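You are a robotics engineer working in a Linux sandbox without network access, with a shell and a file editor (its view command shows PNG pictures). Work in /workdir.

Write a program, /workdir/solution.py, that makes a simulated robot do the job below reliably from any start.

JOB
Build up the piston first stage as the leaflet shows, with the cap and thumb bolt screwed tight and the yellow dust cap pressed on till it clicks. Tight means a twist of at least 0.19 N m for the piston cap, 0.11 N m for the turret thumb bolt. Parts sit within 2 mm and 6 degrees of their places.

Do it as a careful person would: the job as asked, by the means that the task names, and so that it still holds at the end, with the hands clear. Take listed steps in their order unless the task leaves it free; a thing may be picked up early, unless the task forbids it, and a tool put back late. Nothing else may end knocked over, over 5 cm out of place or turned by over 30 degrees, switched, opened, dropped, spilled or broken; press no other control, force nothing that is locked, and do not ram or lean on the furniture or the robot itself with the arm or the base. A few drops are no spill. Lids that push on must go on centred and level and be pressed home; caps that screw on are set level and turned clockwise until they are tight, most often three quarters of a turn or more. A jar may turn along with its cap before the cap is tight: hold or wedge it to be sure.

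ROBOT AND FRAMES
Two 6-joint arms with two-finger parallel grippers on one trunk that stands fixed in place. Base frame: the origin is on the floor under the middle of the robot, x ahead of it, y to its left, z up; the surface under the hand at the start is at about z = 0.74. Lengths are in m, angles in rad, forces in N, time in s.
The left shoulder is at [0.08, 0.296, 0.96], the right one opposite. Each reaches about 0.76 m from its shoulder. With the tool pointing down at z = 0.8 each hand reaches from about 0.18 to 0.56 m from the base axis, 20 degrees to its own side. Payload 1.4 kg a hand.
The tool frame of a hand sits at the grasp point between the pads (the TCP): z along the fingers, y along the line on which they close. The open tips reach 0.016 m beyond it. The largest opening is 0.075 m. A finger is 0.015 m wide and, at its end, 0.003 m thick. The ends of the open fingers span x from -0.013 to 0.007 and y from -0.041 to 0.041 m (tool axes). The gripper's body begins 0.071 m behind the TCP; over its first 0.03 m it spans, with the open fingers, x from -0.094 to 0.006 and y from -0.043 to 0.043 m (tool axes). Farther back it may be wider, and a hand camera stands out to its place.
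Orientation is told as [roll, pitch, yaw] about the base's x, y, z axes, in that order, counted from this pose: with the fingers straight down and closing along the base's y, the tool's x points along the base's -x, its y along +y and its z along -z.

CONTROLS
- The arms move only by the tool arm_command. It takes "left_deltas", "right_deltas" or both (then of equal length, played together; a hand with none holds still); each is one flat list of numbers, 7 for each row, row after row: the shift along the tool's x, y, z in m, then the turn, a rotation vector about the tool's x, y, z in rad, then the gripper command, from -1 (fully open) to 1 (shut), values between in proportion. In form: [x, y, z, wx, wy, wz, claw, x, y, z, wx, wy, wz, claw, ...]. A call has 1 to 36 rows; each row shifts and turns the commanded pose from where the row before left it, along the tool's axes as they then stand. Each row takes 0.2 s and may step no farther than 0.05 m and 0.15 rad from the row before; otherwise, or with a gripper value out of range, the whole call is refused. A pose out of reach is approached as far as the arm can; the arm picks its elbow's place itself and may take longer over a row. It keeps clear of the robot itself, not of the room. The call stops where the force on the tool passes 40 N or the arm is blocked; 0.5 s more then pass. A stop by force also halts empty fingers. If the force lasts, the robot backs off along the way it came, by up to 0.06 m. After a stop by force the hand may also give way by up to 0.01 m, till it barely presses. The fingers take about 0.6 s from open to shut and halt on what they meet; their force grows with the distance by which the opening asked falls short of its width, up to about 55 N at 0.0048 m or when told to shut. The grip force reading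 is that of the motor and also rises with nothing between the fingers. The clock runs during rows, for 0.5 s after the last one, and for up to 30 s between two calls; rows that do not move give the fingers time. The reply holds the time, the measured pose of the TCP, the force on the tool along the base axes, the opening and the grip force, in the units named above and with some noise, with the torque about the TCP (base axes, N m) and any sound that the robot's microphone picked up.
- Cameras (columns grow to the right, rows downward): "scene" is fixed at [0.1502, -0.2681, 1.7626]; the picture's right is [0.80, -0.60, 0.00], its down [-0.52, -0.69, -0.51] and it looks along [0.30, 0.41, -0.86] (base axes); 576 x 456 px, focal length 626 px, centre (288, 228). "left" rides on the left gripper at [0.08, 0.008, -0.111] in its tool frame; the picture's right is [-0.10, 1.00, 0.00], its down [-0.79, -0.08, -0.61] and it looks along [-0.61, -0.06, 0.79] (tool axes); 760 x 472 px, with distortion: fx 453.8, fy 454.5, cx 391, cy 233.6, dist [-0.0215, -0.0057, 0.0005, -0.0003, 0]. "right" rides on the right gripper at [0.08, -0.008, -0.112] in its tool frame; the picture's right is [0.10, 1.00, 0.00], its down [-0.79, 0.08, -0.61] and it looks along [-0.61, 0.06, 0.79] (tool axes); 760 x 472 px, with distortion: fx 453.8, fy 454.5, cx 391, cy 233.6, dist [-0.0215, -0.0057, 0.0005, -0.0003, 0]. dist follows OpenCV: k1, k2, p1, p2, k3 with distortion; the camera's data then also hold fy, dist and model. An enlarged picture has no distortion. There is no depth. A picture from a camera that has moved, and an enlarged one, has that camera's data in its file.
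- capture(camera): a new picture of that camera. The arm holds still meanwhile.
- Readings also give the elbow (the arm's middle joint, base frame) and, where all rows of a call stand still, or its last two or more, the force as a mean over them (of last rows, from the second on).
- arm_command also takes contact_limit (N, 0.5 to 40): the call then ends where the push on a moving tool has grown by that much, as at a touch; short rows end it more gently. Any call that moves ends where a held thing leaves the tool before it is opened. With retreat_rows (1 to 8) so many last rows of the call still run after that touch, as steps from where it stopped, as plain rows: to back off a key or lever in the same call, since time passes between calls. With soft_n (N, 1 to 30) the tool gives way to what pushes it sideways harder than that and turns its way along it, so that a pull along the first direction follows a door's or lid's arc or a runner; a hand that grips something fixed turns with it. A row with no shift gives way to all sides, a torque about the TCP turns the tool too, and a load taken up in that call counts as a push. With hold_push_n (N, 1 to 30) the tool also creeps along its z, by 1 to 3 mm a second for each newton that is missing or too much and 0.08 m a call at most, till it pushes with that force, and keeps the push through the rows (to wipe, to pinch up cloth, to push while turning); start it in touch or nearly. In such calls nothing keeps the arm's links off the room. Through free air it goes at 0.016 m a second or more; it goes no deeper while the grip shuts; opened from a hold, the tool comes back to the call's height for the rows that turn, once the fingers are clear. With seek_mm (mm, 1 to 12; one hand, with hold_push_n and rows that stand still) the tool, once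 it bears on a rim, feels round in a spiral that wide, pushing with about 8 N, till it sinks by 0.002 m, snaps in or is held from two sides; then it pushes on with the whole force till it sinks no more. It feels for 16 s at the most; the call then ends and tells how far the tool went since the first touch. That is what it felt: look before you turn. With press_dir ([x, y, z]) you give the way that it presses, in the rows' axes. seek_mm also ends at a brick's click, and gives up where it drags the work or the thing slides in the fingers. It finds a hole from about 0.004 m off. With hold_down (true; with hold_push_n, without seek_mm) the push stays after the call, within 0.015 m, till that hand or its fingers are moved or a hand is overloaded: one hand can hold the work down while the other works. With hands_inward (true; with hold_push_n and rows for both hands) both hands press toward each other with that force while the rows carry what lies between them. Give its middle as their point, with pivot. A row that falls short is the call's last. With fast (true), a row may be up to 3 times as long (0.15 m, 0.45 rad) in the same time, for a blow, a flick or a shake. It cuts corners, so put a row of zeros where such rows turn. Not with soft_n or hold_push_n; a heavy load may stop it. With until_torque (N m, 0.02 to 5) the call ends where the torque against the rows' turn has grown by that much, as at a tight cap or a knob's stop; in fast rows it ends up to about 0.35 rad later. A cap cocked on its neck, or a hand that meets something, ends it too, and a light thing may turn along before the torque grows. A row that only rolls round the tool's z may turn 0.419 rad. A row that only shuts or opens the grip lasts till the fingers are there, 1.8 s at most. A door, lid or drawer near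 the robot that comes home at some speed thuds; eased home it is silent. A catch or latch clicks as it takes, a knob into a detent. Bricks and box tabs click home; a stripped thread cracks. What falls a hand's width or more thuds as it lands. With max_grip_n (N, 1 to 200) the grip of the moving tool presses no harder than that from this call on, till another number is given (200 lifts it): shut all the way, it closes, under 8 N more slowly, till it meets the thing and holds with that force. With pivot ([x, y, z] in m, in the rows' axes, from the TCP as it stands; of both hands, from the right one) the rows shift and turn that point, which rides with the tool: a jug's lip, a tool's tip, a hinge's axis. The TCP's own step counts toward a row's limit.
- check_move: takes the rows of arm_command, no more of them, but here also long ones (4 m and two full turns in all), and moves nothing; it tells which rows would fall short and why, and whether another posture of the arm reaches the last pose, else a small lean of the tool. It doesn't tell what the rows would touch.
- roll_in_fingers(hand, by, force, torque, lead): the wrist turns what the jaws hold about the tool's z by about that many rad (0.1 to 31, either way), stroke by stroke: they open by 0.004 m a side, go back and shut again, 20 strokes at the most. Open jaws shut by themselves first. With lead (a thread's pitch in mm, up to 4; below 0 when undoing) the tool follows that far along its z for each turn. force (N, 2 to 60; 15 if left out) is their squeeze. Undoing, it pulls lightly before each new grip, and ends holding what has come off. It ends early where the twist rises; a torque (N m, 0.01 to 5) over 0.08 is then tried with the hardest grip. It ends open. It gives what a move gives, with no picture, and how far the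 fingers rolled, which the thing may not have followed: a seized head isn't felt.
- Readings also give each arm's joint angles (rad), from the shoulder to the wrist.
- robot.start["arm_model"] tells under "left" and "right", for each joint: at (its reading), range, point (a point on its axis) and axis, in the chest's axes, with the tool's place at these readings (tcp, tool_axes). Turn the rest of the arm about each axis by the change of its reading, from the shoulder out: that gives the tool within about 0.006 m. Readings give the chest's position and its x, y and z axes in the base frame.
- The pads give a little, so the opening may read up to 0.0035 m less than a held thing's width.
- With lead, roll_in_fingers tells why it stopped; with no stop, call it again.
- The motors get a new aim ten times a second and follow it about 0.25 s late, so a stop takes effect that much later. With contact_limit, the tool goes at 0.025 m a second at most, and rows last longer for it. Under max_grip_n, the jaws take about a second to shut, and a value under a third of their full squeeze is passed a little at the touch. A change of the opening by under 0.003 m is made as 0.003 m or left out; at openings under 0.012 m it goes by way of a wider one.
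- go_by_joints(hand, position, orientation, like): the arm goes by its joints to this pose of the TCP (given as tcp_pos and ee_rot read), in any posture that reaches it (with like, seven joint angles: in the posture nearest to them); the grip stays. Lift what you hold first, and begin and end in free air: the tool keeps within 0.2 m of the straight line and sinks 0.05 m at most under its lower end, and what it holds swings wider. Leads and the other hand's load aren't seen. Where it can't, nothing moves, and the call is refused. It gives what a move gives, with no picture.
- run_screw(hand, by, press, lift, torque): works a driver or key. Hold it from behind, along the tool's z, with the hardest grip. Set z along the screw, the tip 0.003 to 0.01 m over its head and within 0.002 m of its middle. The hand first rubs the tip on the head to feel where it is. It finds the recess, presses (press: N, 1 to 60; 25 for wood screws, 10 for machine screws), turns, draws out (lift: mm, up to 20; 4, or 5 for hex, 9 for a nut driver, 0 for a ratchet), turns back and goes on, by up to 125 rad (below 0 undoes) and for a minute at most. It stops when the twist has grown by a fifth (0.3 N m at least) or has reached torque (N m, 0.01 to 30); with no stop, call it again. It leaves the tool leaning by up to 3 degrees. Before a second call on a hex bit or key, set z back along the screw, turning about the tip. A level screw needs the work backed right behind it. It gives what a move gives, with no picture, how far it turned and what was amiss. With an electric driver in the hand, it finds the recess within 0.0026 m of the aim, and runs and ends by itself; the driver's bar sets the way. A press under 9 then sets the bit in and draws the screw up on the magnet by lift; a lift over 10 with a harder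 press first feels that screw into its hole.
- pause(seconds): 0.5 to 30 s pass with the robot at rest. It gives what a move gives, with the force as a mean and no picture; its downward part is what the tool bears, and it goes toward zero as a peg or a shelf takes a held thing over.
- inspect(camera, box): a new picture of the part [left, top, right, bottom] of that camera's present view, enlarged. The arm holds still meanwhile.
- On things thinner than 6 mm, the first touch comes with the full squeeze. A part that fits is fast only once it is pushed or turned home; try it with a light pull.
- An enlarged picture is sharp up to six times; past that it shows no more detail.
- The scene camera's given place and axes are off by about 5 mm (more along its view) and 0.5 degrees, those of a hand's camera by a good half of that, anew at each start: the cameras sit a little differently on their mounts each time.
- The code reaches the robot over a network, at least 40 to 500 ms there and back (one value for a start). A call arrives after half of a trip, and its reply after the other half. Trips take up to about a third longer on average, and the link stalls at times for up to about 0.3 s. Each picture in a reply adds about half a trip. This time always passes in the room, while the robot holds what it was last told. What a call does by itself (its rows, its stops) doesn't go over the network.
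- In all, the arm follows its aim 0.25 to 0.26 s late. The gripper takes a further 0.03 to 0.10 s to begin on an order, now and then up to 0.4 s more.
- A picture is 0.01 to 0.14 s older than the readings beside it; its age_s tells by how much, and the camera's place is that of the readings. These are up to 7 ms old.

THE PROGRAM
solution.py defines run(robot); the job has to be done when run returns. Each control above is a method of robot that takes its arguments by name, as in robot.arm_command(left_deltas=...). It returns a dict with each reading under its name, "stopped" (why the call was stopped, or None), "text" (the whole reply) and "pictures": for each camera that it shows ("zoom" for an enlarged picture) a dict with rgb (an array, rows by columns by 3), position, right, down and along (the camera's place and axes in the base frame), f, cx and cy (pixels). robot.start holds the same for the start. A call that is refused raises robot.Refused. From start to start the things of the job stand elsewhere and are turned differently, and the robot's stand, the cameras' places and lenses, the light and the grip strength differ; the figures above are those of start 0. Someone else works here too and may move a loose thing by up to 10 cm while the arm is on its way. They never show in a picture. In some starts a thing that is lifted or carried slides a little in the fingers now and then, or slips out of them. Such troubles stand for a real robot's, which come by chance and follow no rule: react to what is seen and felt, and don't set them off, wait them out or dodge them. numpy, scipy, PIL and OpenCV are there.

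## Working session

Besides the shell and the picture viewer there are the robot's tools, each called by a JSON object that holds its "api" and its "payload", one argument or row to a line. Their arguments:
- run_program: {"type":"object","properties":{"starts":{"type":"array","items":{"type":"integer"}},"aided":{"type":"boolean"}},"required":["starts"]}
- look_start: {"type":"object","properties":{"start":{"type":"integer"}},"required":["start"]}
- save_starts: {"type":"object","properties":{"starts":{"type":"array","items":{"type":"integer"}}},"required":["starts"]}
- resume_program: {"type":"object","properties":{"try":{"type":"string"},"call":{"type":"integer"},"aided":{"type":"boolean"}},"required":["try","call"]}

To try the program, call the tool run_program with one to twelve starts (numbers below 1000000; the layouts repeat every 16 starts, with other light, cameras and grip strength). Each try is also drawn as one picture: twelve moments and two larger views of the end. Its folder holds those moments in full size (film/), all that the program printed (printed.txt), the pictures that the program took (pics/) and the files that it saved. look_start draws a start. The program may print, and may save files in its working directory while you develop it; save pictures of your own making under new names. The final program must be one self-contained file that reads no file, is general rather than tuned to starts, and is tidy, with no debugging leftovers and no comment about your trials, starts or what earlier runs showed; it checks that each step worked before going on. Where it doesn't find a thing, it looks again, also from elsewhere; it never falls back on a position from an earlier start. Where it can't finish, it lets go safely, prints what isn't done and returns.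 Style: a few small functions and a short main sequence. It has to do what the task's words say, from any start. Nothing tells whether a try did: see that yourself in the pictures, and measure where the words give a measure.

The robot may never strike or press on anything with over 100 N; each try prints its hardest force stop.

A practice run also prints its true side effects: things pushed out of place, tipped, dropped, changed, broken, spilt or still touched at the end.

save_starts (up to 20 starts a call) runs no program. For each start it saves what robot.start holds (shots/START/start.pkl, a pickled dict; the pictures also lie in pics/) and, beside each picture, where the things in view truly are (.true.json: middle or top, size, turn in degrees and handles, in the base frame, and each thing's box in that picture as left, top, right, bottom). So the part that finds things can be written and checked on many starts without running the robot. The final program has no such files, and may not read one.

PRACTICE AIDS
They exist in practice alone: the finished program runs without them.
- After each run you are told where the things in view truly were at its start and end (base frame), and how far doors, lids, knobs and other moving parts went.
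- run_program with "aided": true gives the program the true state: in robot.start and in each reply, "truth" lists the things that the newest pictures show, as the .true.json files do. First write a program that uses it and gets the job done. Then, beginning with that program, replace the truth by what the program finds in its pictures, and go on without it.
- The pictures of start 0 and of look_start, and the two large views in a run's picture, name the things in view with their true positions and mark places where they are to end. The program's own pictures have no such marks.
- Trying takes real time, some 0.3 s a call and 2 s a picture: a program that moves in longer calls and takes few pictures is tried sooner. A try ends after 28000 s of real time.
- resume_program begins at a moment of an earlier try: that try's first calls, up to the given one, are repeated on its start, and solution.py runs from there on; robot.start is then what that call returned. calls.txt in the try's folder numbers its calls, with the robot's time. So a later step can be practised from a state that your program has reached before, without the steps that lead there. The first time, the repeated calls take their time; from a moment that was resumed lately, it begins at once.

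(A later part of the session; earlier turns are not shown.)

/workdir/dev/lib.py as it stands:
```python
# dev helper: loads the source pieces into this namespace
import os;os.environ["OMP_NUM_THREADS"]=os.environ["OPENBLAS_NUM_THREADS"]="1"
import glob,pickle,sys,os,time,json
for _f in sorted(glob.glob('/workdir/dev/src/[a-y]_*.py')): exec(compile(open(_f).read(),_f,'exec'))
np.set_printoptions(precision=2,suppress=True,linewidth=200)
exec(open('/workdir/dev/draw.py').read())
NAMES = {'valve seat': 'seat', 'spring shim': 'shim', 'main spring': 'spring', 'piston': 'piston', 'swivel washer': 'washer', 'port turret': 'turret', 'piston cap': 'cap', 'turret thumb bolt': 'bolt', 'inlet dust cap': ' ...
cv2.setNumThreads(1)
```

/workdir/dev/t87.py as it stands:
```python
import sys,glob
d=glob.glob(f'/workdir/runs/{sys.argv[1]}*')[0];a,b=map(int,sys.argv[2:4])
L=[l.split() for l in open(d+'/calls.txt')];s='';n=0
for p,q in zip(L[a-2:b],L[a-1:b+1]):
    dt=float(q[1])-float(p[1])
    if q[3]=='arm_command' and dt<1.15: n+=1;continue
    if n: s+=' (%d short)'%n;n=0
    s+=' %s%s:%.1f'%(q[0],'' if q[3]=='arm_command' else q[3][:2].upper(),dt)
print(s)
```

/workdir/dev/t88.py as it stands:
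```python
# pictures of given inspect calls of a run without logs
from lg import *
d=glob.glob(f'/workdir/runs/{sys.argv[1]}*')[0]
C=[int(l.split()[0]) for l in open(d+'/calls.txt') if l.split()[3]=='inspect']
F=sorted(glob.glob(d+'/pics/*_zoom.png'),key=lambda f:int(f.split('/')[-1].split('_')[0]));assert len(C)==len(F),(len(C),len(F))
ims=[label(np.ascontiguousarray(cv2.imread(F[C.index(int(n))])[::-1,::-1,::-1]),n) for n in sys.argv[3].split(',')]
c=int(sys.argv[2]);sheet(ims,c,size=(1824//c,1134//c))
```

View /workdir/m.png

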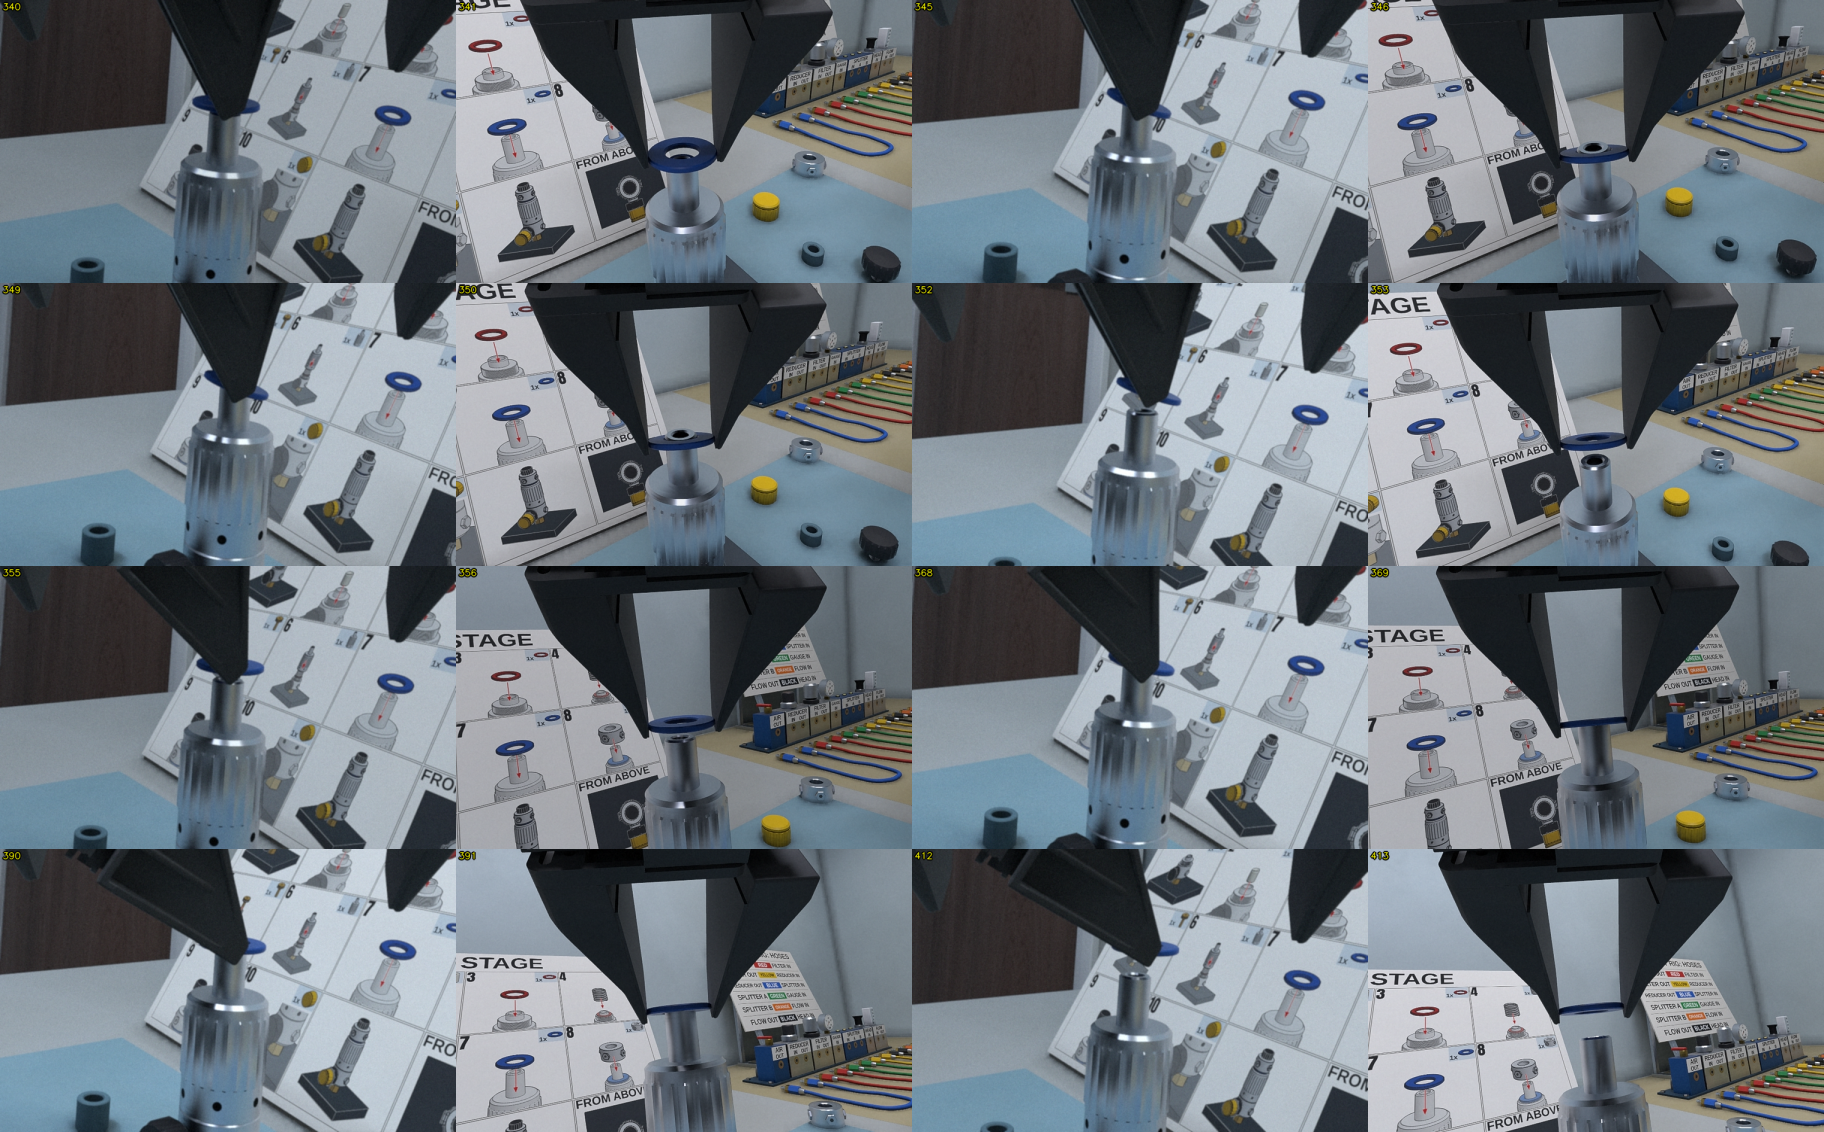

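```bash
cd /workdir; python3 dev/t87.py 031_start145 45 260; echo; python3 dev/t87.py 031_start151 45 260; cat dev/mock.py
```

```text
 45:4.2 46IN:0.5 47IN:0.8 48IN:1.8 49:4.2 50IN:0.4 51IN:0.9 52IN:1.7 53:9.9 54GO:1.2 55:1.4 56:6.0 57IN:0.5 58:4.5 59:2.2 60:2.2 61IN:0.5 62:2.9 63:1.6 64:2.1 65:2.8 66:2.2 67:1.9 68:1.4 69:1.8 70:4.2 71GO:1.3 72:1.6 73:5.0 74IN:0.6 75:3.0 76IN:0.5 77:2.8 78:2.0 79:2.2 80:2.1 81:4.1 82:4.8 83IN:0.5 84IN:1.1 85:3.3 86:2.2 87:2.2 88IN:0.6 89IN:1.1 90:2.4 91IN:0.5 92IN:1.3 93:2.9 94IN:0.5 95IN:1.2 96:3.0 97:1.9 98IN:0.4 99:5.5 100GO:1.2 101:2.2 102IN:0.5 103:2.2 104:3.1 105IN:0.6 106:3.6 107IN:0.6 108:2.9 109:2.0 110:1.2 111:2.0 112:2.1 113:3.5 114:4.7 115IN:0.5 116IN:1.1 117:3.2 118IN:0.5 119IN:1.1 120:2.2 121:1.2 122:1.2 123IN:0.5 124IN:1.1 125:2.2 126IN:0.5 127IN:1.2 128:2.8 129:2.2 130IN:0.5 131IN:1.1 132:2.4 133:1.2 134:1.2 135IN:0.6 136IN:1.1 137:2.2 138IN:0.5 139IN:1.1 140:2.8 141:2.2 142:2.2 143IN:0.5 144IN:1.2 145:2.2 146:1.2 147:1.2 148IN:0.5 149IN:1.1 150:2.1 151IN:0.5 152IN:1.2 153:2.8 154IN:0.5 155IN:1.2 156:2.2 157:1.3 158:1.2 159IN:0.5 160IN:1.1 161:2.2 162IN:0.5 163IN:1.1 164:2.8 165:2.3 166IN:0.5 167IN:1.1 168:2.4 169:1.2 170:1.2 171IN:0.6 172IN:1.1 173:2.2 174IN:0.6 175IN:1.2 176:1.8 177:5.0 178GO:1.3 179:4.0 180:2.3 181:2.0 182:1.2 183:1.5 184:1.8 185:1.8 186:1.8 187IN:0.5 188:3.7 189IN:0.5 190:2.9 191:2.0 192:2.1 193:2.0 194:3.1 195:5.1 196IN:0.4 197IN:1.2 198:3.3 199:2.2 200IN:0.6 201IN:1.2 202:2.4 203IN:0.5 204IN:1.2 205:2.0 206:1.8 207IN:0.6 208:6.0 209GO:1.3 210:1.7 211:5.6 212IN:0.5 213:3.3 214IN:0.6 215:2.8 216:2.0 217:1.3 218:2.0 219:2.0 220:5.2 221:4.9 222IN:0.4 223IN:1.3 224:4.7 225:2.2 226IN:0.5 227IN:1.3 228:2.4 229IN:0.5 230IN:1.2 231:2.0 232:1.8 233IN:0.5 234IN:1.3 235:5.7 236GO:1.3 237:1.2 238:4.1 239IN:0.6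 240:3.8 241IN:0.5 242:2.7 243:2.0 244:2.1 245:8.3 246:5.2 247IN:0.5 248IN:1.1 249:3.4 250IN:0.6 251IN:1.2 252:2.9 253:2.2 254:2.3 255:2.3 256IN:0.5 257IN:1.2 258:2.4 259:1.2 260IN:0.5 261IN:1.3

 45IN:2.7 46:5.6 47IN:0.3 48IN:0.5 49IN:2.4 50:5.2 51GO:1.0 52:1.4 53:2.3 54IN:0.3 55:2.7 56:2.0 57IN:0.3 58:2.3 59:2.1 60:2.0 61:1.8 62:1.8 63:1.8 64:4.8 65:3.9 66IN:0.4 67IN:0.8 68:2.8 69:2.0 70:2.0 71IN:0.4 72IN:0.9 73:2.4 74:2.0 75:2.0 76IN:0.3 77IN:0.8 78:2.4 79:2.1 80IN:0.2 81IN:0.9 82:1.9 (1 short) 84IN:0.3 85IN:0.8 86:2.6 87IN:0.3 88IN:0.8 89:2.8 90:1.6 91IN:0.3 92IN:1.0 93:4.6 94GO:1.0 95:2.0 96IN:0.3 97:4.7 98GO:1.1 99:1.2 100:4.9 101IN:0.3 102:3.2 103:2.0 104IN:0.3 105:2.6 106:1.8 107:1.8 108:3.4 109:3.9 110IN:0.3 111IN:0.8 112:2.9 113:2.0 114:2.0 115IN:0.3 116IN:0.8 117:2.5 118IN:0.3 119IN:0.8 120:1.8 (2 short) 123IN:0.4 124IN:0.7 125:1.9 126IN:0.3 127IN:0.8 128:2.5 129:2.0 130IN:0.3 131IN:0.8 132:2.0 (2 short) 135IN:0.3 136IN:0.9 137:1.8 138IN:0.3 139IN:0.8 140:2.5 141IN:0.3 142IN:0.9 143:2.1 (2 short) 146IN:0.3 147IN:0.8 148:1.9 149IN:0.2 150IN:0.9 151:2.5 152IN:0.3 153IN:0.8 154:2.5 155:2.0 156IN:0.3 157IN:0.8 158:2.1 (2 short) 161IN:0.3 162IN:0.8 163:1.8 164IN:0.4 165IN:0.8 166:2.5 167:2.0 168IN:0.3 169IN:0.8 170:2.1 (2 short) 173IN:0.3 174IN:0.8 175:1.9 176IN:0.3 177IN:0.8 178:1.5 179:4.3 180GO:1.0 181:4.2 182:2.1 183:1.6 (2 short) 186:1.7 187:1.4 188:6.5 189IN:0.3 190:3.4 191IN:0.3 192:2.6 193:1.9 194:1.8 195:7.9 196:4.5 197IN:0.3 198IN:0.8 199:2.9 200:2.1 201IN:0.3 202IN:0.9 203:2.4 204IN:0.3 205IN:0.9 206:2.0 207IN:0.4 208IN:0.8 209:1.7 210:1.6 211IN:0.3 212:6.7 213GO:1.0 214:1.2 215:2.5 216IN:0.3 217:2.8 218IN:0.3 219:2.3 220:2.0 221:1.8 222:3.7 223:4.0 224IN:0.3 225IN:1.0 226:3.1 227:2.0 228:2.0 229:2.1 230:2.0 231IN:0.3 232IN:1.0 233:2.5 234:2.0 235:2.0 236:2.0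 237:2.0 238IN:0.3 239IN:0.9 240:2.2 (1 short) 242IN:0.3 243IN:0.9 244:1.9 245IN:0.3 246IN:1.0 247:2.5 248:2.1 249:2.0 250:2.0 251IN:0.3 252IN:1.0 253:2.6 254IN:0.3 255IN:1.0 256:3.6 (1 short) 258IN:0.3 259IN:0.9 260:1.7 261:1.6
# kinematic mock: checks code paths and plans for all layouts, without pictures
import sys;sys.path.insert(0,'/workdir/dev')
from lib import *
import lib
exec(open('/workdir/dev/fake.py').read())
class Mock:
    class Refused(Exception): pass
    def __init__(s,cell): s.cell=cell;s.t=0;s.cmd={a.name:a.foot@forward(a.q) for a in cell.arms};s.gap={a.name:OPEN for a in cell.arms};s.width=0;s.turned=0;s.need=99
    def reply(s,stopped=None):
        r=dict(stopped=stopped,text='snap')
        for a in s.cell.arms:
            p=a.foot@forward(backward(inv(a.foot)@s.cmd[a.name]));r[a.name+'_tcp_pos']=p[:3,3];r[a.name+'_ee_rot']=Rotation.from_matrix(p[:3,:3]@DOWN).as_euler('xyz');r[a.name+'_grip_width']=s.gap[a.name];r[a.name+'_wrist_torque']=[0,0,.5*(s.turned>s.need and s.gap[a.name]==s.width)]
        return r
    def arm_command(s,until_torque=None,max_grip_n=None,**k):
        (n,d),=k.items();n=n[:-7];d=np.reshape(d,(-1,7));s.t+=.2*len(d)+.8
        assert norm(d[:,:3],axis=1).max()<=.05 and norm(d[:,3:6],axis=1).max()<=.15
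        for r in d: s.cmd[n]=s.cmd[n]@frame(rot(r[3:6]),r[:3])
        g=(1-d[-1,6])/2*OPEN;s.gap[n]=g if g>0 else s.width
        if g==0 and not any(a.load for a in s.cell.arms): s.turned+=norm(d[:,3:6],axis=1).sum()
        return s.reply()
    def go_by_joints(s,hand,position,orientation):
        s.cmd[hand]=frame(Rotation.from_euler('xyz',orientation).as_matrix()@DOWN,position);return s.reply()
lib.FRICTION*=0;lib.STIFFNESS=lib.STIFFNESS*1e6
lib.recheck=lambda *a:None;lib.sight=lambda *a:None
lib.watch=lambda cell,arm,part,first=False:arm.pose()@arm.load.pose
lib.seen_at_place=lambda cell,arm,part:part.home+(max(cell.arms[0].robot.need-cell.arms[0].robot.turned,0)/6283 if part.thread else 0)
lib.side_view=lambda *a:type('V',(),dict(regions=lambda s,t:(),surface=lambda s:[1]))()
_bs=lib.turn_home
def th(arm,part,start,stroke,level):
    arm.robot.width=2*part.solid.radius;OUT.append('[%s lean %.0f stroke %.0f]'%(arm.name[0],np.degrees(np.arccos(-start[2,2])),np.degrees(stroke)));return _bs(arm,part,start,stroke,level)
lib.turn_home=th
def nosurvey(cell,parts): raise RuntimeError('survey '+parts[0].name)
lib.survey=nosurvey
_plan=lib.plan
def plan2(cell,part,*a):
    tr=_plan(cell,part,*a);R=cell.arms[0].robot;R.width=part.widths[tr.grasp];R.turned=0;R.need=part.thread[0]*6.283 if part.thread else 99;g=part.grasps[tr.grasp]
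    OUT.append('%s:%s%.0f/%.1f%s'%(part.name[:3],tr.arm.name[0],np.arctan2(-g[0,2],-g[2,2])/DEG,tr.cost,'' if tr.target is None else '>'));return tr
lib.plan=plan2;lib.print=lambda *a:OUT.append(str(a)[16:46])
def go(s):
    global OUT;OUT=[];pass
    cell,B=fake_cell(s);R=Mock(cell)
    for a in cell.arms: a.robot=R
    try:
        sh=lambda p:np.zeros((2,len(p.grasps)))
        lib.persist(6,lib.secure,cell,CAP,sh(CAP))
        for p in PARTS:
            try:
                if not lib.persist(14,lib.advance,cell,p,sh(p)): OUT.append('FAILED');break
            except RuntimeError as e: OUT.append(str(e));cell.stack.append(Thing(p.solid,p.at(p.home)))
        for a in cell.arms: lib.persist(3,lib.withdraw,cell,a)
    except Exception as e:
        import traceback;OUT.append(traceback.format_exc()[-70:])
    return '%d %.0fs '%(s,R.t)+' '.join(OUT)
if __name__=='__main__':
    from multiprocessing import Pool
    for l in Pool(2).imap(go,[int(a) for a in sys.argv[1:]] or range(16)): print(l)
```

```bash
cd /workdir; cat dev/src/c_vision.py; sed -n 37,400p dev/src/a_geom.py
```

```text
# ---------------------------------------------------------------- pictures

def camera_pose(picture):
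    axes = Rotation.from_matrix(np.c_[picture['right'], picture['down'], picture['along']]).as_matrix()
    return frame(axes, picture['position'])


class View:
    """An enlarged picture, the pose of its camera and the hands that may hide something in it."""

    def __init__(self, picture, pose, hands):
        self.rgb, self.pose, self.hands = picture['rgb'], pose, hands
        self.focal, self.centre = picture['f'], np.array([picture['cx'], picture['cy']]) - 0.5
        self.size = np.array(self.rgb.shape[1::-1])
        smooth = cv2.GaussianBlur(16 * np.sqrt(self.rgb.astype(np.float32) + 8), (0, 0), 1.1)
        self.slopes = [cv2.Sobel(smooth, cv2.CV_32F, k, 1 - k, scale=1 / 8) for k in (1, 0)]
        self.maps = {}

    def pixels(self, points):
        local = apply(inv(self.pose), points)
        return self.centre + self.focal * local[..., :2] / np.maximum(local[..., 2:], 0.01)

    def scale(self, point):
        """Pixels per metre at a point."""
        return self.focal / max(apply(inv(self.pose), point)[2], 0.05)

    def sees(self, points, things):
        pixels = self.pixels(points)
        seen = ((pixels > 3) & (pixels < self.size - 4)).all(-1)
        rays = unit(self.pose[:3, 3] - points)
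        steps = np.linspace(0.7, 15, 56) ** 2 * MM
        steps = steps[steps < norm(self.pose[:3, 3] - points.mean(0)) - 0.04, None]
        line, spread = points.mean(0) + rays.mean(0) * steps, norm(points - points.mean(0), axis=1).max() + MM
        for thing in [*things, *self.hands]:
            near = norm(line - thing.pose[:3, 3], axis=1).min() < thing.solid.size + spread
            if near and thing.distance(line).min() < spread:
                seen[seen] = thing.distance(points[seen, None] + rays[seen, None] * steps).min(1) > -0.1 * MM
        return seen

    def outline(self, things, others=(), grain=False, spacing=6):
        """The visible outline of things: place, direction and weight of its points."""
        rows = []
        for thing in things:
            local = thing.solid.outline(apply(inv(thing.pose), self.pose[:3, 3]),
                                        spacing / self.scale(thing.pose[:3, 3]))
            local = local[(local[:, 6] != 0) if grain else (local[:, 6] > 0)]
            rows.append(np.c_[apply(thing.pose, local[:, :3]), local[:, 3:6] @ thing.pose[:3, :3].T, abs(local[:, 6])])
        rows = np.vstack(rows)
        rows = rows[self.sees(rows[:, :3], [*things, *others])]
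        if len(rows) < 6:
            return np.array([[*things[0].pose[:3, 3], *Z, 0]])
        pixels = self.pixels(rows[:, :3])
        crowd = np.exp(-2.5 * ((pixels[:, None] - pixels) ** 2).sum(2) / spacing ** 2) @ rows[:, 6]
        rows[:, 6] /= np.maximum(crowd / 1.5, 1)
        return rows

    def silhouette(self, points):
        """The mask of the pixels that the hull of these points covers."""
        corners = cv2.convexHull(np.clip(self.pixels(points), -9999, 9999).astype(np.int32))
        return cv2.fillConvexPoly(np.zeros(self.size[::-1], np.uint8), corners, 1)

    def regions(self, thing):
        """The pixels well within a thing's silhouette, those of a band round it, and how many make 2 mm there."""
        gap, inside = 0.002 * self.scale(thing.pose[:3, 3]), self.silhouette(thing.rims())
        depth = cv2.distanceTransform(inside, cv2.DIST_L2, 3) - cv2.distanceTransform(1 - inside, cv2.DIST_L2, 3)
        return depth > 0.7 * gap, np.abs(depth + 1.2 * gap + 2) < 0.8 * gap, gap

    def clutter(self, band):
        """How much of a band of pixels shows edges."""
        power = np.maximum(np.sqrt(sum((slope[band] ** 2).sum(1) for slope in self.slopes)) - 2, 0)
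        return (power / (power + 3)).mean()

    def surface(self, core, band, gap):
        """How bright the core is against the band, and how grainy it is."""
        grey = self.rgb.mean(2, dtype=np.float32) + 1
        fine, coarse = (cv2.GaussianBlur(grey, (0, 0), share * gap) for share in (0.15, 0.6))
        return np.array([np.median(grey[core]) / np.percentile(grey[band], 70),
                         10 * np.median(np.abs(fine - coarse)[core]) / grey[core].mean()])

    def normals(self, points, directions):
        pixels = self.pixels(points)
        return pixels, unit(self.pixels(points + 1e-4 * directions) - pixels)[:, ::-1] * [1, -1]

    def nearest_edges(self, pixels, normals, width):
        """For each pixel, how far along its normal the likeliest edge lies, and how likely that is."""
        steps = np.arange(-int(3 * width) - 2, int(3 * width) + 3)
        where = (pixels[:, None] + steps[:, None] * normals[:, None]).astype(np.float32)
        gx, gy = (cv2.remap(slope, where, None, cv2.INTER_LINEAR) for slope in self.slopes)
        nx, ny = normals.T[:, :, None, None]
        across, along = norm(gx * nx + gy * ny, axis=2), norm(gx * ny - gy * nx, axis=2)
        a, b, c = across[:, :-2], across[:, 1:-1], across[:, 2:]
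        power = np.maximum(b - 2 * along[:, 1:-1] - 0.6, 0) * (b >= a) * (b > c)
        offset = steps[1:-1] + 0.5 * (a - c) / np.minimum(a - 2 * b + c, -1e-6) * (power > 0)
        likely = power / (power + 2) * np.exp(-0.5 * (offset / width) ** 2)
        best = np.arange(len(pixels)), likely.argmax(1)
        return offset[best], likely[best]

    def edge_maps(self, cell):
        """Edge strength in eight directions, over cells of that many pixels."""
        if cell not in self.maps:
            gx, gy = self.slopes
            xx, xy, yy = (gx * gx).sum(2), (gx * gy).sum(2), (gy * gy).sum(2)
            power = np.maximum(np.sqrt(np.hypot(xx - yy, 2 * xy)) - 0.8, 0)
            angle = np.arctan2(2 * xy, xx - yy)
            maps = []
            for k in range(8):
                edges = power / (power + 2) * np.maximum(np.cos(angle - k * np.pi / 4), 0) ** 3
                edges = cv2.dilate(edges.astype(np.float32), np.ones((cell | 1, cell | 1), np.uint8))
                edges = cv2.resize(edges, None, fx=1 / cell, fy=1 / cell, interpolation=cv2.INTER_AREA)
                maps.append(np.pad(edges - 0.5 * cv2.blur(edges, (9, 9)), 1))
            self.maps[cell] = np.array(maps)
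        return self.maps[cell]


def move(things, motion):
    for thing in things:
        thing.pose = motion @ thing.pose


@dataclass
class Sight:
    """Things to be found in a view, and others that may hide them.

    Each row of freedom is a shift and a turn by which they may be off. Sights that are taken together move by
    the same mix of their rows.
    """
    view: View
    things: list
    others: list
    freedom: np.ndarray

    def outline(self, motion=frame(), **options):
        return self.view.outline([Thing(thing.solid, motion @ thing.pose) for thing in self.things], self.others,
                                 **options)

    def scale(self):
        return self.view.scale(self.things[0].pose[:3, 3])


def freedom(shifts, turns=0.0, axes=np.eye(3)):
    """Rows for shifts along three axes and for turns about them."""
    return np.kron(np.eye(2), axes[:3, :3].T) * np.r_[np.ones(3) * shifts, np.ones(3) * turns][:, None]


def search(*sights, steps=20):
    """The shift of the first sight's things with which the most outline lies on edges, and its score."""
    spans = norm(sights[0].freedom[:, :3], axis=1)
    step = np.clip(spans.max() * sights[0].scale() / steps, 2, 12) / sights[0].scale()
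    mixes = [np.arange(-int(span / step), int(span / step) + 1) * step / max(span, step) for span in spans]
    mixes = np.stack(np.meshgrid(*mixes), -1).reshape(-1, len(spans))
    scores = -0.002 * norm(mixes, axis=1)
    for sight in sights:
        rows, view, cell = sight.outline(grain=True), sight.view, int(np.clip(round(step * sight.scale()), 2, 12))
        rows = rows[::1 + len(rows) // 160]
        maps, (_, normals) = view.edge_maps(cell), view.normals(rows[:, :3], rows[:, 3:6])
        layer = np.round(np.arctan2(normals[:, 1], normals[:, 0]) * 8 / np.pi).astype(int) % 8
        points, shifts = apply(inv(view.pose), rows[:, :3]), mixes @ sight.freedom[:, :3] @ view.pose[:3, :3]
        x, y, depth = np.float32(shifts.T)[:, :, None] + np.float32(points.T)[:, None]
        row, column = (np.clip(side / depth * float(view.focal / cell) + float(centre), 0, size - 1).astype(int)
                       for side, centre, size in zip((y, x), (view.centre[::-1] + 0.5) / cell + 1, maps.shape[1:]))
        scores += maps[layer, row, column] @ rows[:, 6] / max(rows[:, 6].sum(), 15)
    return shift(mixes[scores.argmax()] @ sights[0].freedom[:, :3]), scores.max() / len(sights)


def fit(width, *sights, least=15):
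    """For each sight, the motion that lays its outline on edges up to about width pixels away.

    Also gives the share of each outline, or of that least number of its points, that then lies on an edge.
    """
    centre, mix = sights[0].things[0].pose[:3, 3], np.zeros(len(sights[0].freedom))
    motions = [frame()] * len(sights)
    for k, width in enumerate(np.r_[np.geomspace(width, 1.2, 8), 1.2]):
        if k in (0, 4):
            outlines = [(sight.outline(motion), inv(motion)) for sight, motion in zip(sights, motions)]
        normal, target, scores = np.eye(len(mix)), -mix, []
        for sight, motion, (rows, back) in zip(sights, motions, outlines):
            view, points = sight.view, apply(motion @ back, rows[:, :3])
            pixels, normals = view.normals(points, rows[:, 3:6] @ (motion @ back)[:3, :3].T)
            offset, likely = view.nearest_edges(pixels, normals, width)
            slope = np.stack([((view.pixels(points + 1e-5 * axis) - pixels) * normals).sum(1) * 1e5
                              for axis in (X, Y, Z)], 1)
            slope = np.c_[slope, np.cross(points - apply(motion, centre), slope)] @ sight.freedom.T
            weight = likely * rows[:, 6] / (2 * width) ** 2
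            normal, target = normal + slope.T @ (weight[:, None] * slope), target + slope.T @ (weight * offset)
            scores.append(likely @ rows[:, 6] / max(rows[:, 6].sum(), least))
        mix = mix + np.linalg.solve(normal, target)
        motions = [shift(state[:3]) @ turn(state[3:], centre) for state in (mix @ s.freedom for s in sights)]
    return motions, scores


def register(view, things, others, reach, tilt):
    """Corrects the view's camera pose by things whose places are known."""
    view.pose = inv(search(Sight(view, things, others, freedom([reach, reach, 0], 0, view.pose)))[0]) @ view.pose
    sight = Sight(view, things, others, freedom(reach, tilt))
    for width in (np.clip(reach * sight.scale() / 5, 5, 20), 4):
        (motion,), (score,) = fit(width, sight, least=100)
        view.pose = inv(motion) @ view.pose
    return score


# ---------------------------------------------------------------- geometry

def rot(vector):
    return cv2.Rodrigues(np.array(vector, float))[0]


def frame(axes=np.eye(3), origin=(0, 0, 0)):
    pose = np.eye(4)
    pose[:3, :3], pose[:3, 3] = axes, origin
    return pose


def shift(vector):
    return frame(origin=vector)


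def turn(vector, about=(0, 0, 0)):
    return frame(rot(vector), about - rot(vector) @ about)


def rotvec(pose):
    return Rotation.from_matrix(pose[:3, :3]).as_rotvec()


def apply(pose, points):
    return points @ pose[:3, :3].T + pose[:3, 3]


def apply_each(poses, points):
    return np.einsum('nij,kj->nki', poses[:, :3, :3], points) + poses[:, None, :3, 3]


def unit(vectors):
    return vectors / (norm(vectors, axis=-1, keepdims=True) + 1e-12)


def swing(start, end):
    """The shortest turn that takes one direction into another."""
    axis = np.cross(start, end)
    return unit(axis) * np.arctan2(norm(axis), start @ end)


def polyline(corners, step, weight):
    """Outline points along a chain of corners: place, direction and weight of each."""
    rows = []
    for a, b in zip(corners, corners[1:]):
        count = max(1, int(norm(b - a) / step))
        share = (np.arange(count)[:, None] + 0.5) / count
        rows.append(np.c_[a + share * (b - a), np.tile([*unit(b - a), weight], (count, 1))])
    return np.vstack(rows)


# ---------------------------------------------------------------- solids

class Section:
    """The signed distance to a polygon that is given in mm."""

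    def __init__(self, corners, cell):
        corners = np.array(corners, float)
        self.cell, self.low, self.high = cell * MM, (corners.min(0) - 6) * MM, (corners.max(0) + 6) * MM
        filled = np.zeros(((self.high - self.low) / self.cell + 2).astype(int)[::-1], np.uint8)
        cv2.fillPoly(filled, [np.round((corners * MM - self.low) / self.cell).astype(np.int32)], 1)
        outer, inner = (cv2.distanceTransform(mask, cv2.DIST_L2, 5) for mask in (1 - filled, filled))
        self.grid = (outer - inner + filled) * self.cell

    def distance(self, u, v):
        near_u, near_v = np.clip(u, self.low[0], self.high[0]), np.clip(v, self.low[1], self.high[1])
        column, row = ((w - low) / self.cell + 0.5 for w, low in zip((near_u, near_v), self.low))
        return self.grid[row.astype(int), column.astype(int)] + np.hypot(u - near_u, v - near_v)


class Turned:
    """A solid of revolution. Its section runs anticlockwise as (radius, height, how plainly that rim shows).

    A weight below zero marks a rim that only stands for the grain of the surface, like the coils of a spring.
    """

    def __init__(self, *corners):
        table = np.array([(*corner, 1)[:3] for corner in corners], float)
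        self.corners, self.weights = table[:, :2] * MM, table[:, 2]
        (self.radius, self.height), self.size = self.corners.max(0), norm(self.corners, axis=1).max()
        self.rims = np.vstack([np.insert(self.corners, 1, 0, axis=1) @ rot(k * np.pi / 6 * Z) for k in range(12)])
        self.section = Section(np.c_[np.where(table[:, 0] > 0, table[:, 0], -3), table[:, 1]], 0.1)

    def distance(self, points):
        return self.section.distance(np.hypot(points[..., 0], points[..., 1]), points[..., 2])

    def outline(self, eye, step):
        rows, sides = [], np.roll(self.corners, -1, 0) - self.corners
        for k, ((r, z), (dr, dz)) in enumerate(zip(self.corners, sides)):
            if r == 0:
                continue
            angle = np.linspace(0, 2 * np.pi, max(10, int(2 * np.pi * r / step)), endpoint=False)
            c, s, zero = np.cos(angle), np.sin(angle), 0 * angle
            before, after = (b * (eye[0] * c + eye[1] * s - r) > a * (eye[2] - z) for a, b in sides[[k - 1, k]])
            convex = sides[k - 1, 0] * dz > sides[k - 1, 1] * dr
            weight = np.where(before & after, self.weights[k], (before != after) & convex)
            rows.append(np.c_[r * c, r * s, z + zero, -s, c, zero, weight])
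            grazing = (r + dr / dz * (eye[2] - z)) / np.hypot(*eye[:2]) if dz > 1.4 * MM else 1
            if abs(grazing) < 1:
                for a in np.arctan2(eye[1], eye[0]) + np.arccos(grazing) * np.array([1, -1]):
                    rows.append(polyline(np.array([[r, 0, z], [r + dr, 0, z + dz]]) @ rot(a * Z).T, step, 1))
        return np.vstack(rows)


class Block:
    """A box between two corners that are given in mm; its outline is the rim of its top."""

    def __init__(self, low, high, weight=0):
        self.low, self.high, self.weight = np.array(low) * MM, np.array(high) * MM, weight
        self.size, self.height = norm(np.maximum(-self.low, self.high)), self.high[2]
        self.rims = np.array(list(product(*zip(self.low, self.high))))

    def distance(self, points):
        beyond = np.maximum(self.low - points, points - self.high)
        return norm(np.maximum(beyond, 0), axis=-1) + np.minimum(beyond.max(-1), 0)

    def outline(self, eye, step):
        (x0, y0, _), (x1, y1, z) = self.low, self.high
        corners = np.array([[x0, y0, z], [x1, y0, z], [x1, y1, z], [x0, y1, z], [x0, y0, z]])
        return polyline(corners, 2 * step, self.weight)


class Gripper:
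    """A hand in its tool frame: two flat fingers, and balls for the palm, the wrist and the camera."""

    SIDE = np.array([(7, 16), (-4, 16), (-25, -15), (-38, -30), (-54, -39), (-94, -44), (-94, -58), (14, -58),
                     (8, -12)])
    SECTION = Section(SIDE, 0.5)
    EDGE = np.array([(-26.7, 0, -13.7), (-5.7, 0, 14.3), (5.8, 0, 14.6), (7, 2.3, 14), (8, 6.6, -14.2),
                     (10.5, 14.2, -39.4)]) * MM
    BALLS = np.array([(-68, 22, -85, 28), (-68, -22, -85, 28), (-16, 22, -85, 28), (-16, -22, -85, 28),
                      (-44, 0, -130, 40), (-44, 0, -180, 42), (-44, 0, -235, 45), (40, 0, -135, 18),
                      (91, 0, -125, 17)]) * MM
    SIGHT_LINE = np.array([(60, 0, -83, 10)]) * MM
    size = 0.3

    def __init__(self, gap):
        self.gap = gap

    @staticmethod
    def thickness(z):
        return np.interp(z, [-58 * MM, -12 * MM, 16 * MM], [22 * MM, 7.5 * MM, 3 * MM])

    def distance(self, points):
        x, y, z = np.moveaxis(points, -1, 0)
        across = np.abs(y) - self.gap / 2
        fingers = np.maximum(self.SECTION.distance(x, z), np.maximum(-across, across - self.thickness(z)))
        return np.min([fingers] + [norm(points - ball[:3], axis=-1) - ball[3] for ball in self.BALLS], axis=0)

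    def outline(self, eye, step):
        return np.vstack([polyline((self.EDGE + self.gap / 2 * Y) * [1, side, 1], step, 1) for side in (1, -1)])

    def finger(self, side):
        """Points round the rims of a finger."""
        rim = np.insert(self.SIDE[[5, 4, 3, 2, 1, 0, 8, 7]], 1, 0, axis=1) * MM
        x, _, z = np.vstack([rim, polyline(rim, 9 * MM, 0)[:, :3]]).T
        return np.vstack([np.c_[x, side * (self.gap / 2 + depth), z] for depth in (0 * z, self.thickness(z))])

    def probes(self, load=None):
        """Balls (x, y, z, radius) that stand for the hand and its load where their room is checked."""
        points = np.vstack([self.finger(1), self.finger(-1)] + ([load.rims()[::2]] if load else []))
        balls = np.vstack([np.insert(points, 3, 0, axis=1), self.BALLS, self.SIGHT_LINE])
        balls[:, 3] += 0.03 * np.hypot(balls[:, 0], balls[:, 2] - 0.016)
        return balls


@dataclass(eq=False)
class Thing:
    """A solid at a pose."""
    solid: object
    pose: np.ndarray

    def distance(self, points):
        return self.solid.distance(apply(inv(self.pose), points))

    def rims(self):
        return apply(self.pose, self.solid.rims)


def ring(outer, inner, height, bevel, inner_bevel):
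    return Turned((inner + inner_bevel, 0), (outer - bevel, 0, 0), (outer, bevel), (outer, height - bevel),
                  (outer - bevel, height), (inner + inner_bevel, height), (inner, height - inner_bevel),
                  (inner, inner_bevel))
```

```bash
cd /workdir; python3 dev/t88.py 031_start145 4 118,119,123,124,135,136,148,149,159,160,171,172; cp m.png m2.png;  python3 dev/t88.py 031_start151 4 118,119,123,124,135,136,146,147,161,162,173,174; python3 - <<'E'
import cv2,numpy as np
a=cv2.imread('/workdir/m2.png');b=cv2.imread('/workdir/m.png')
cv2.imwrite('/workdir/m.png',np.vstack([a,b]))
E
cat dev/fake.py
```

```text
def truth_of(s):
    T={}
    for c in ('left','right','scene'):
        d=json.load(open(f'/workdir/shots/{s}/pics/000_{c}.true.json'))
        T.update({t['name']:t for t in (d if isinstance(d,list) else d['things'])})
    T.update({k:v for k,v in EXTRA.get(s,{}).items() if k not in T})
    return T
EXTRA={}
def truth_pose(part,t,B):
    yaw,tilt=t['yaw']*DEG,t.get('tilt',0)*DEG
    return frame(rot(yaw*Z)@rot(tilt*Y),np.array(t['centre'])-B)@shift(-part.middle)
class FakeRobot:
    def __init__(s,n): s.start=pickle.load(open(f'/workdir/shots/{n}/start.pkl','rb'))
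BODIES=[(.53,.07)]
def fake_cell(s):
    EXTRA[s]={};EXTRA[s]=all_truths(s);cell=Cell(FakeRobot(s));T=truth_of(s)
    B=np.array(T['first stage job board']['centre'])+[.025,0,0] if 'first stage job board' in T else np.array(T['first stage body']['centre']);B[2]=.751
    cell.set_origin(B)
    for a in cell.arms: a.q=a.aim=parking(a)
    P={p.name:p for p in PARTS}
    for n,t in T.items():
        if NAMES.get(n) in P: cell.loose[P[NAMES[n]]]=Thing(P[NAMES[n]].solid,truth_pose(P[NAMES[n]],t,B))
    return cell,B
def all_truths(s):
    T=truth_of(s)
    for d in sorted(glob.glob('/workdir/runs/0[12]*_start*')):
        if int(d.split('start')[-1])%16==s and os.path.exists(d+'/log.pkl'):
            L=pickle.load(open(d+'/log.pkl','rb'))
            for k,v in {**L.get('survey_truth',{}),**L.get('truth0',{})}.items(): T.setdefault(k,v)
            for c in L['calls'][:40]:
                for v in c['reply'].get('truth',[]) or []: T.setdefault(v['name'],v)
    return T
```

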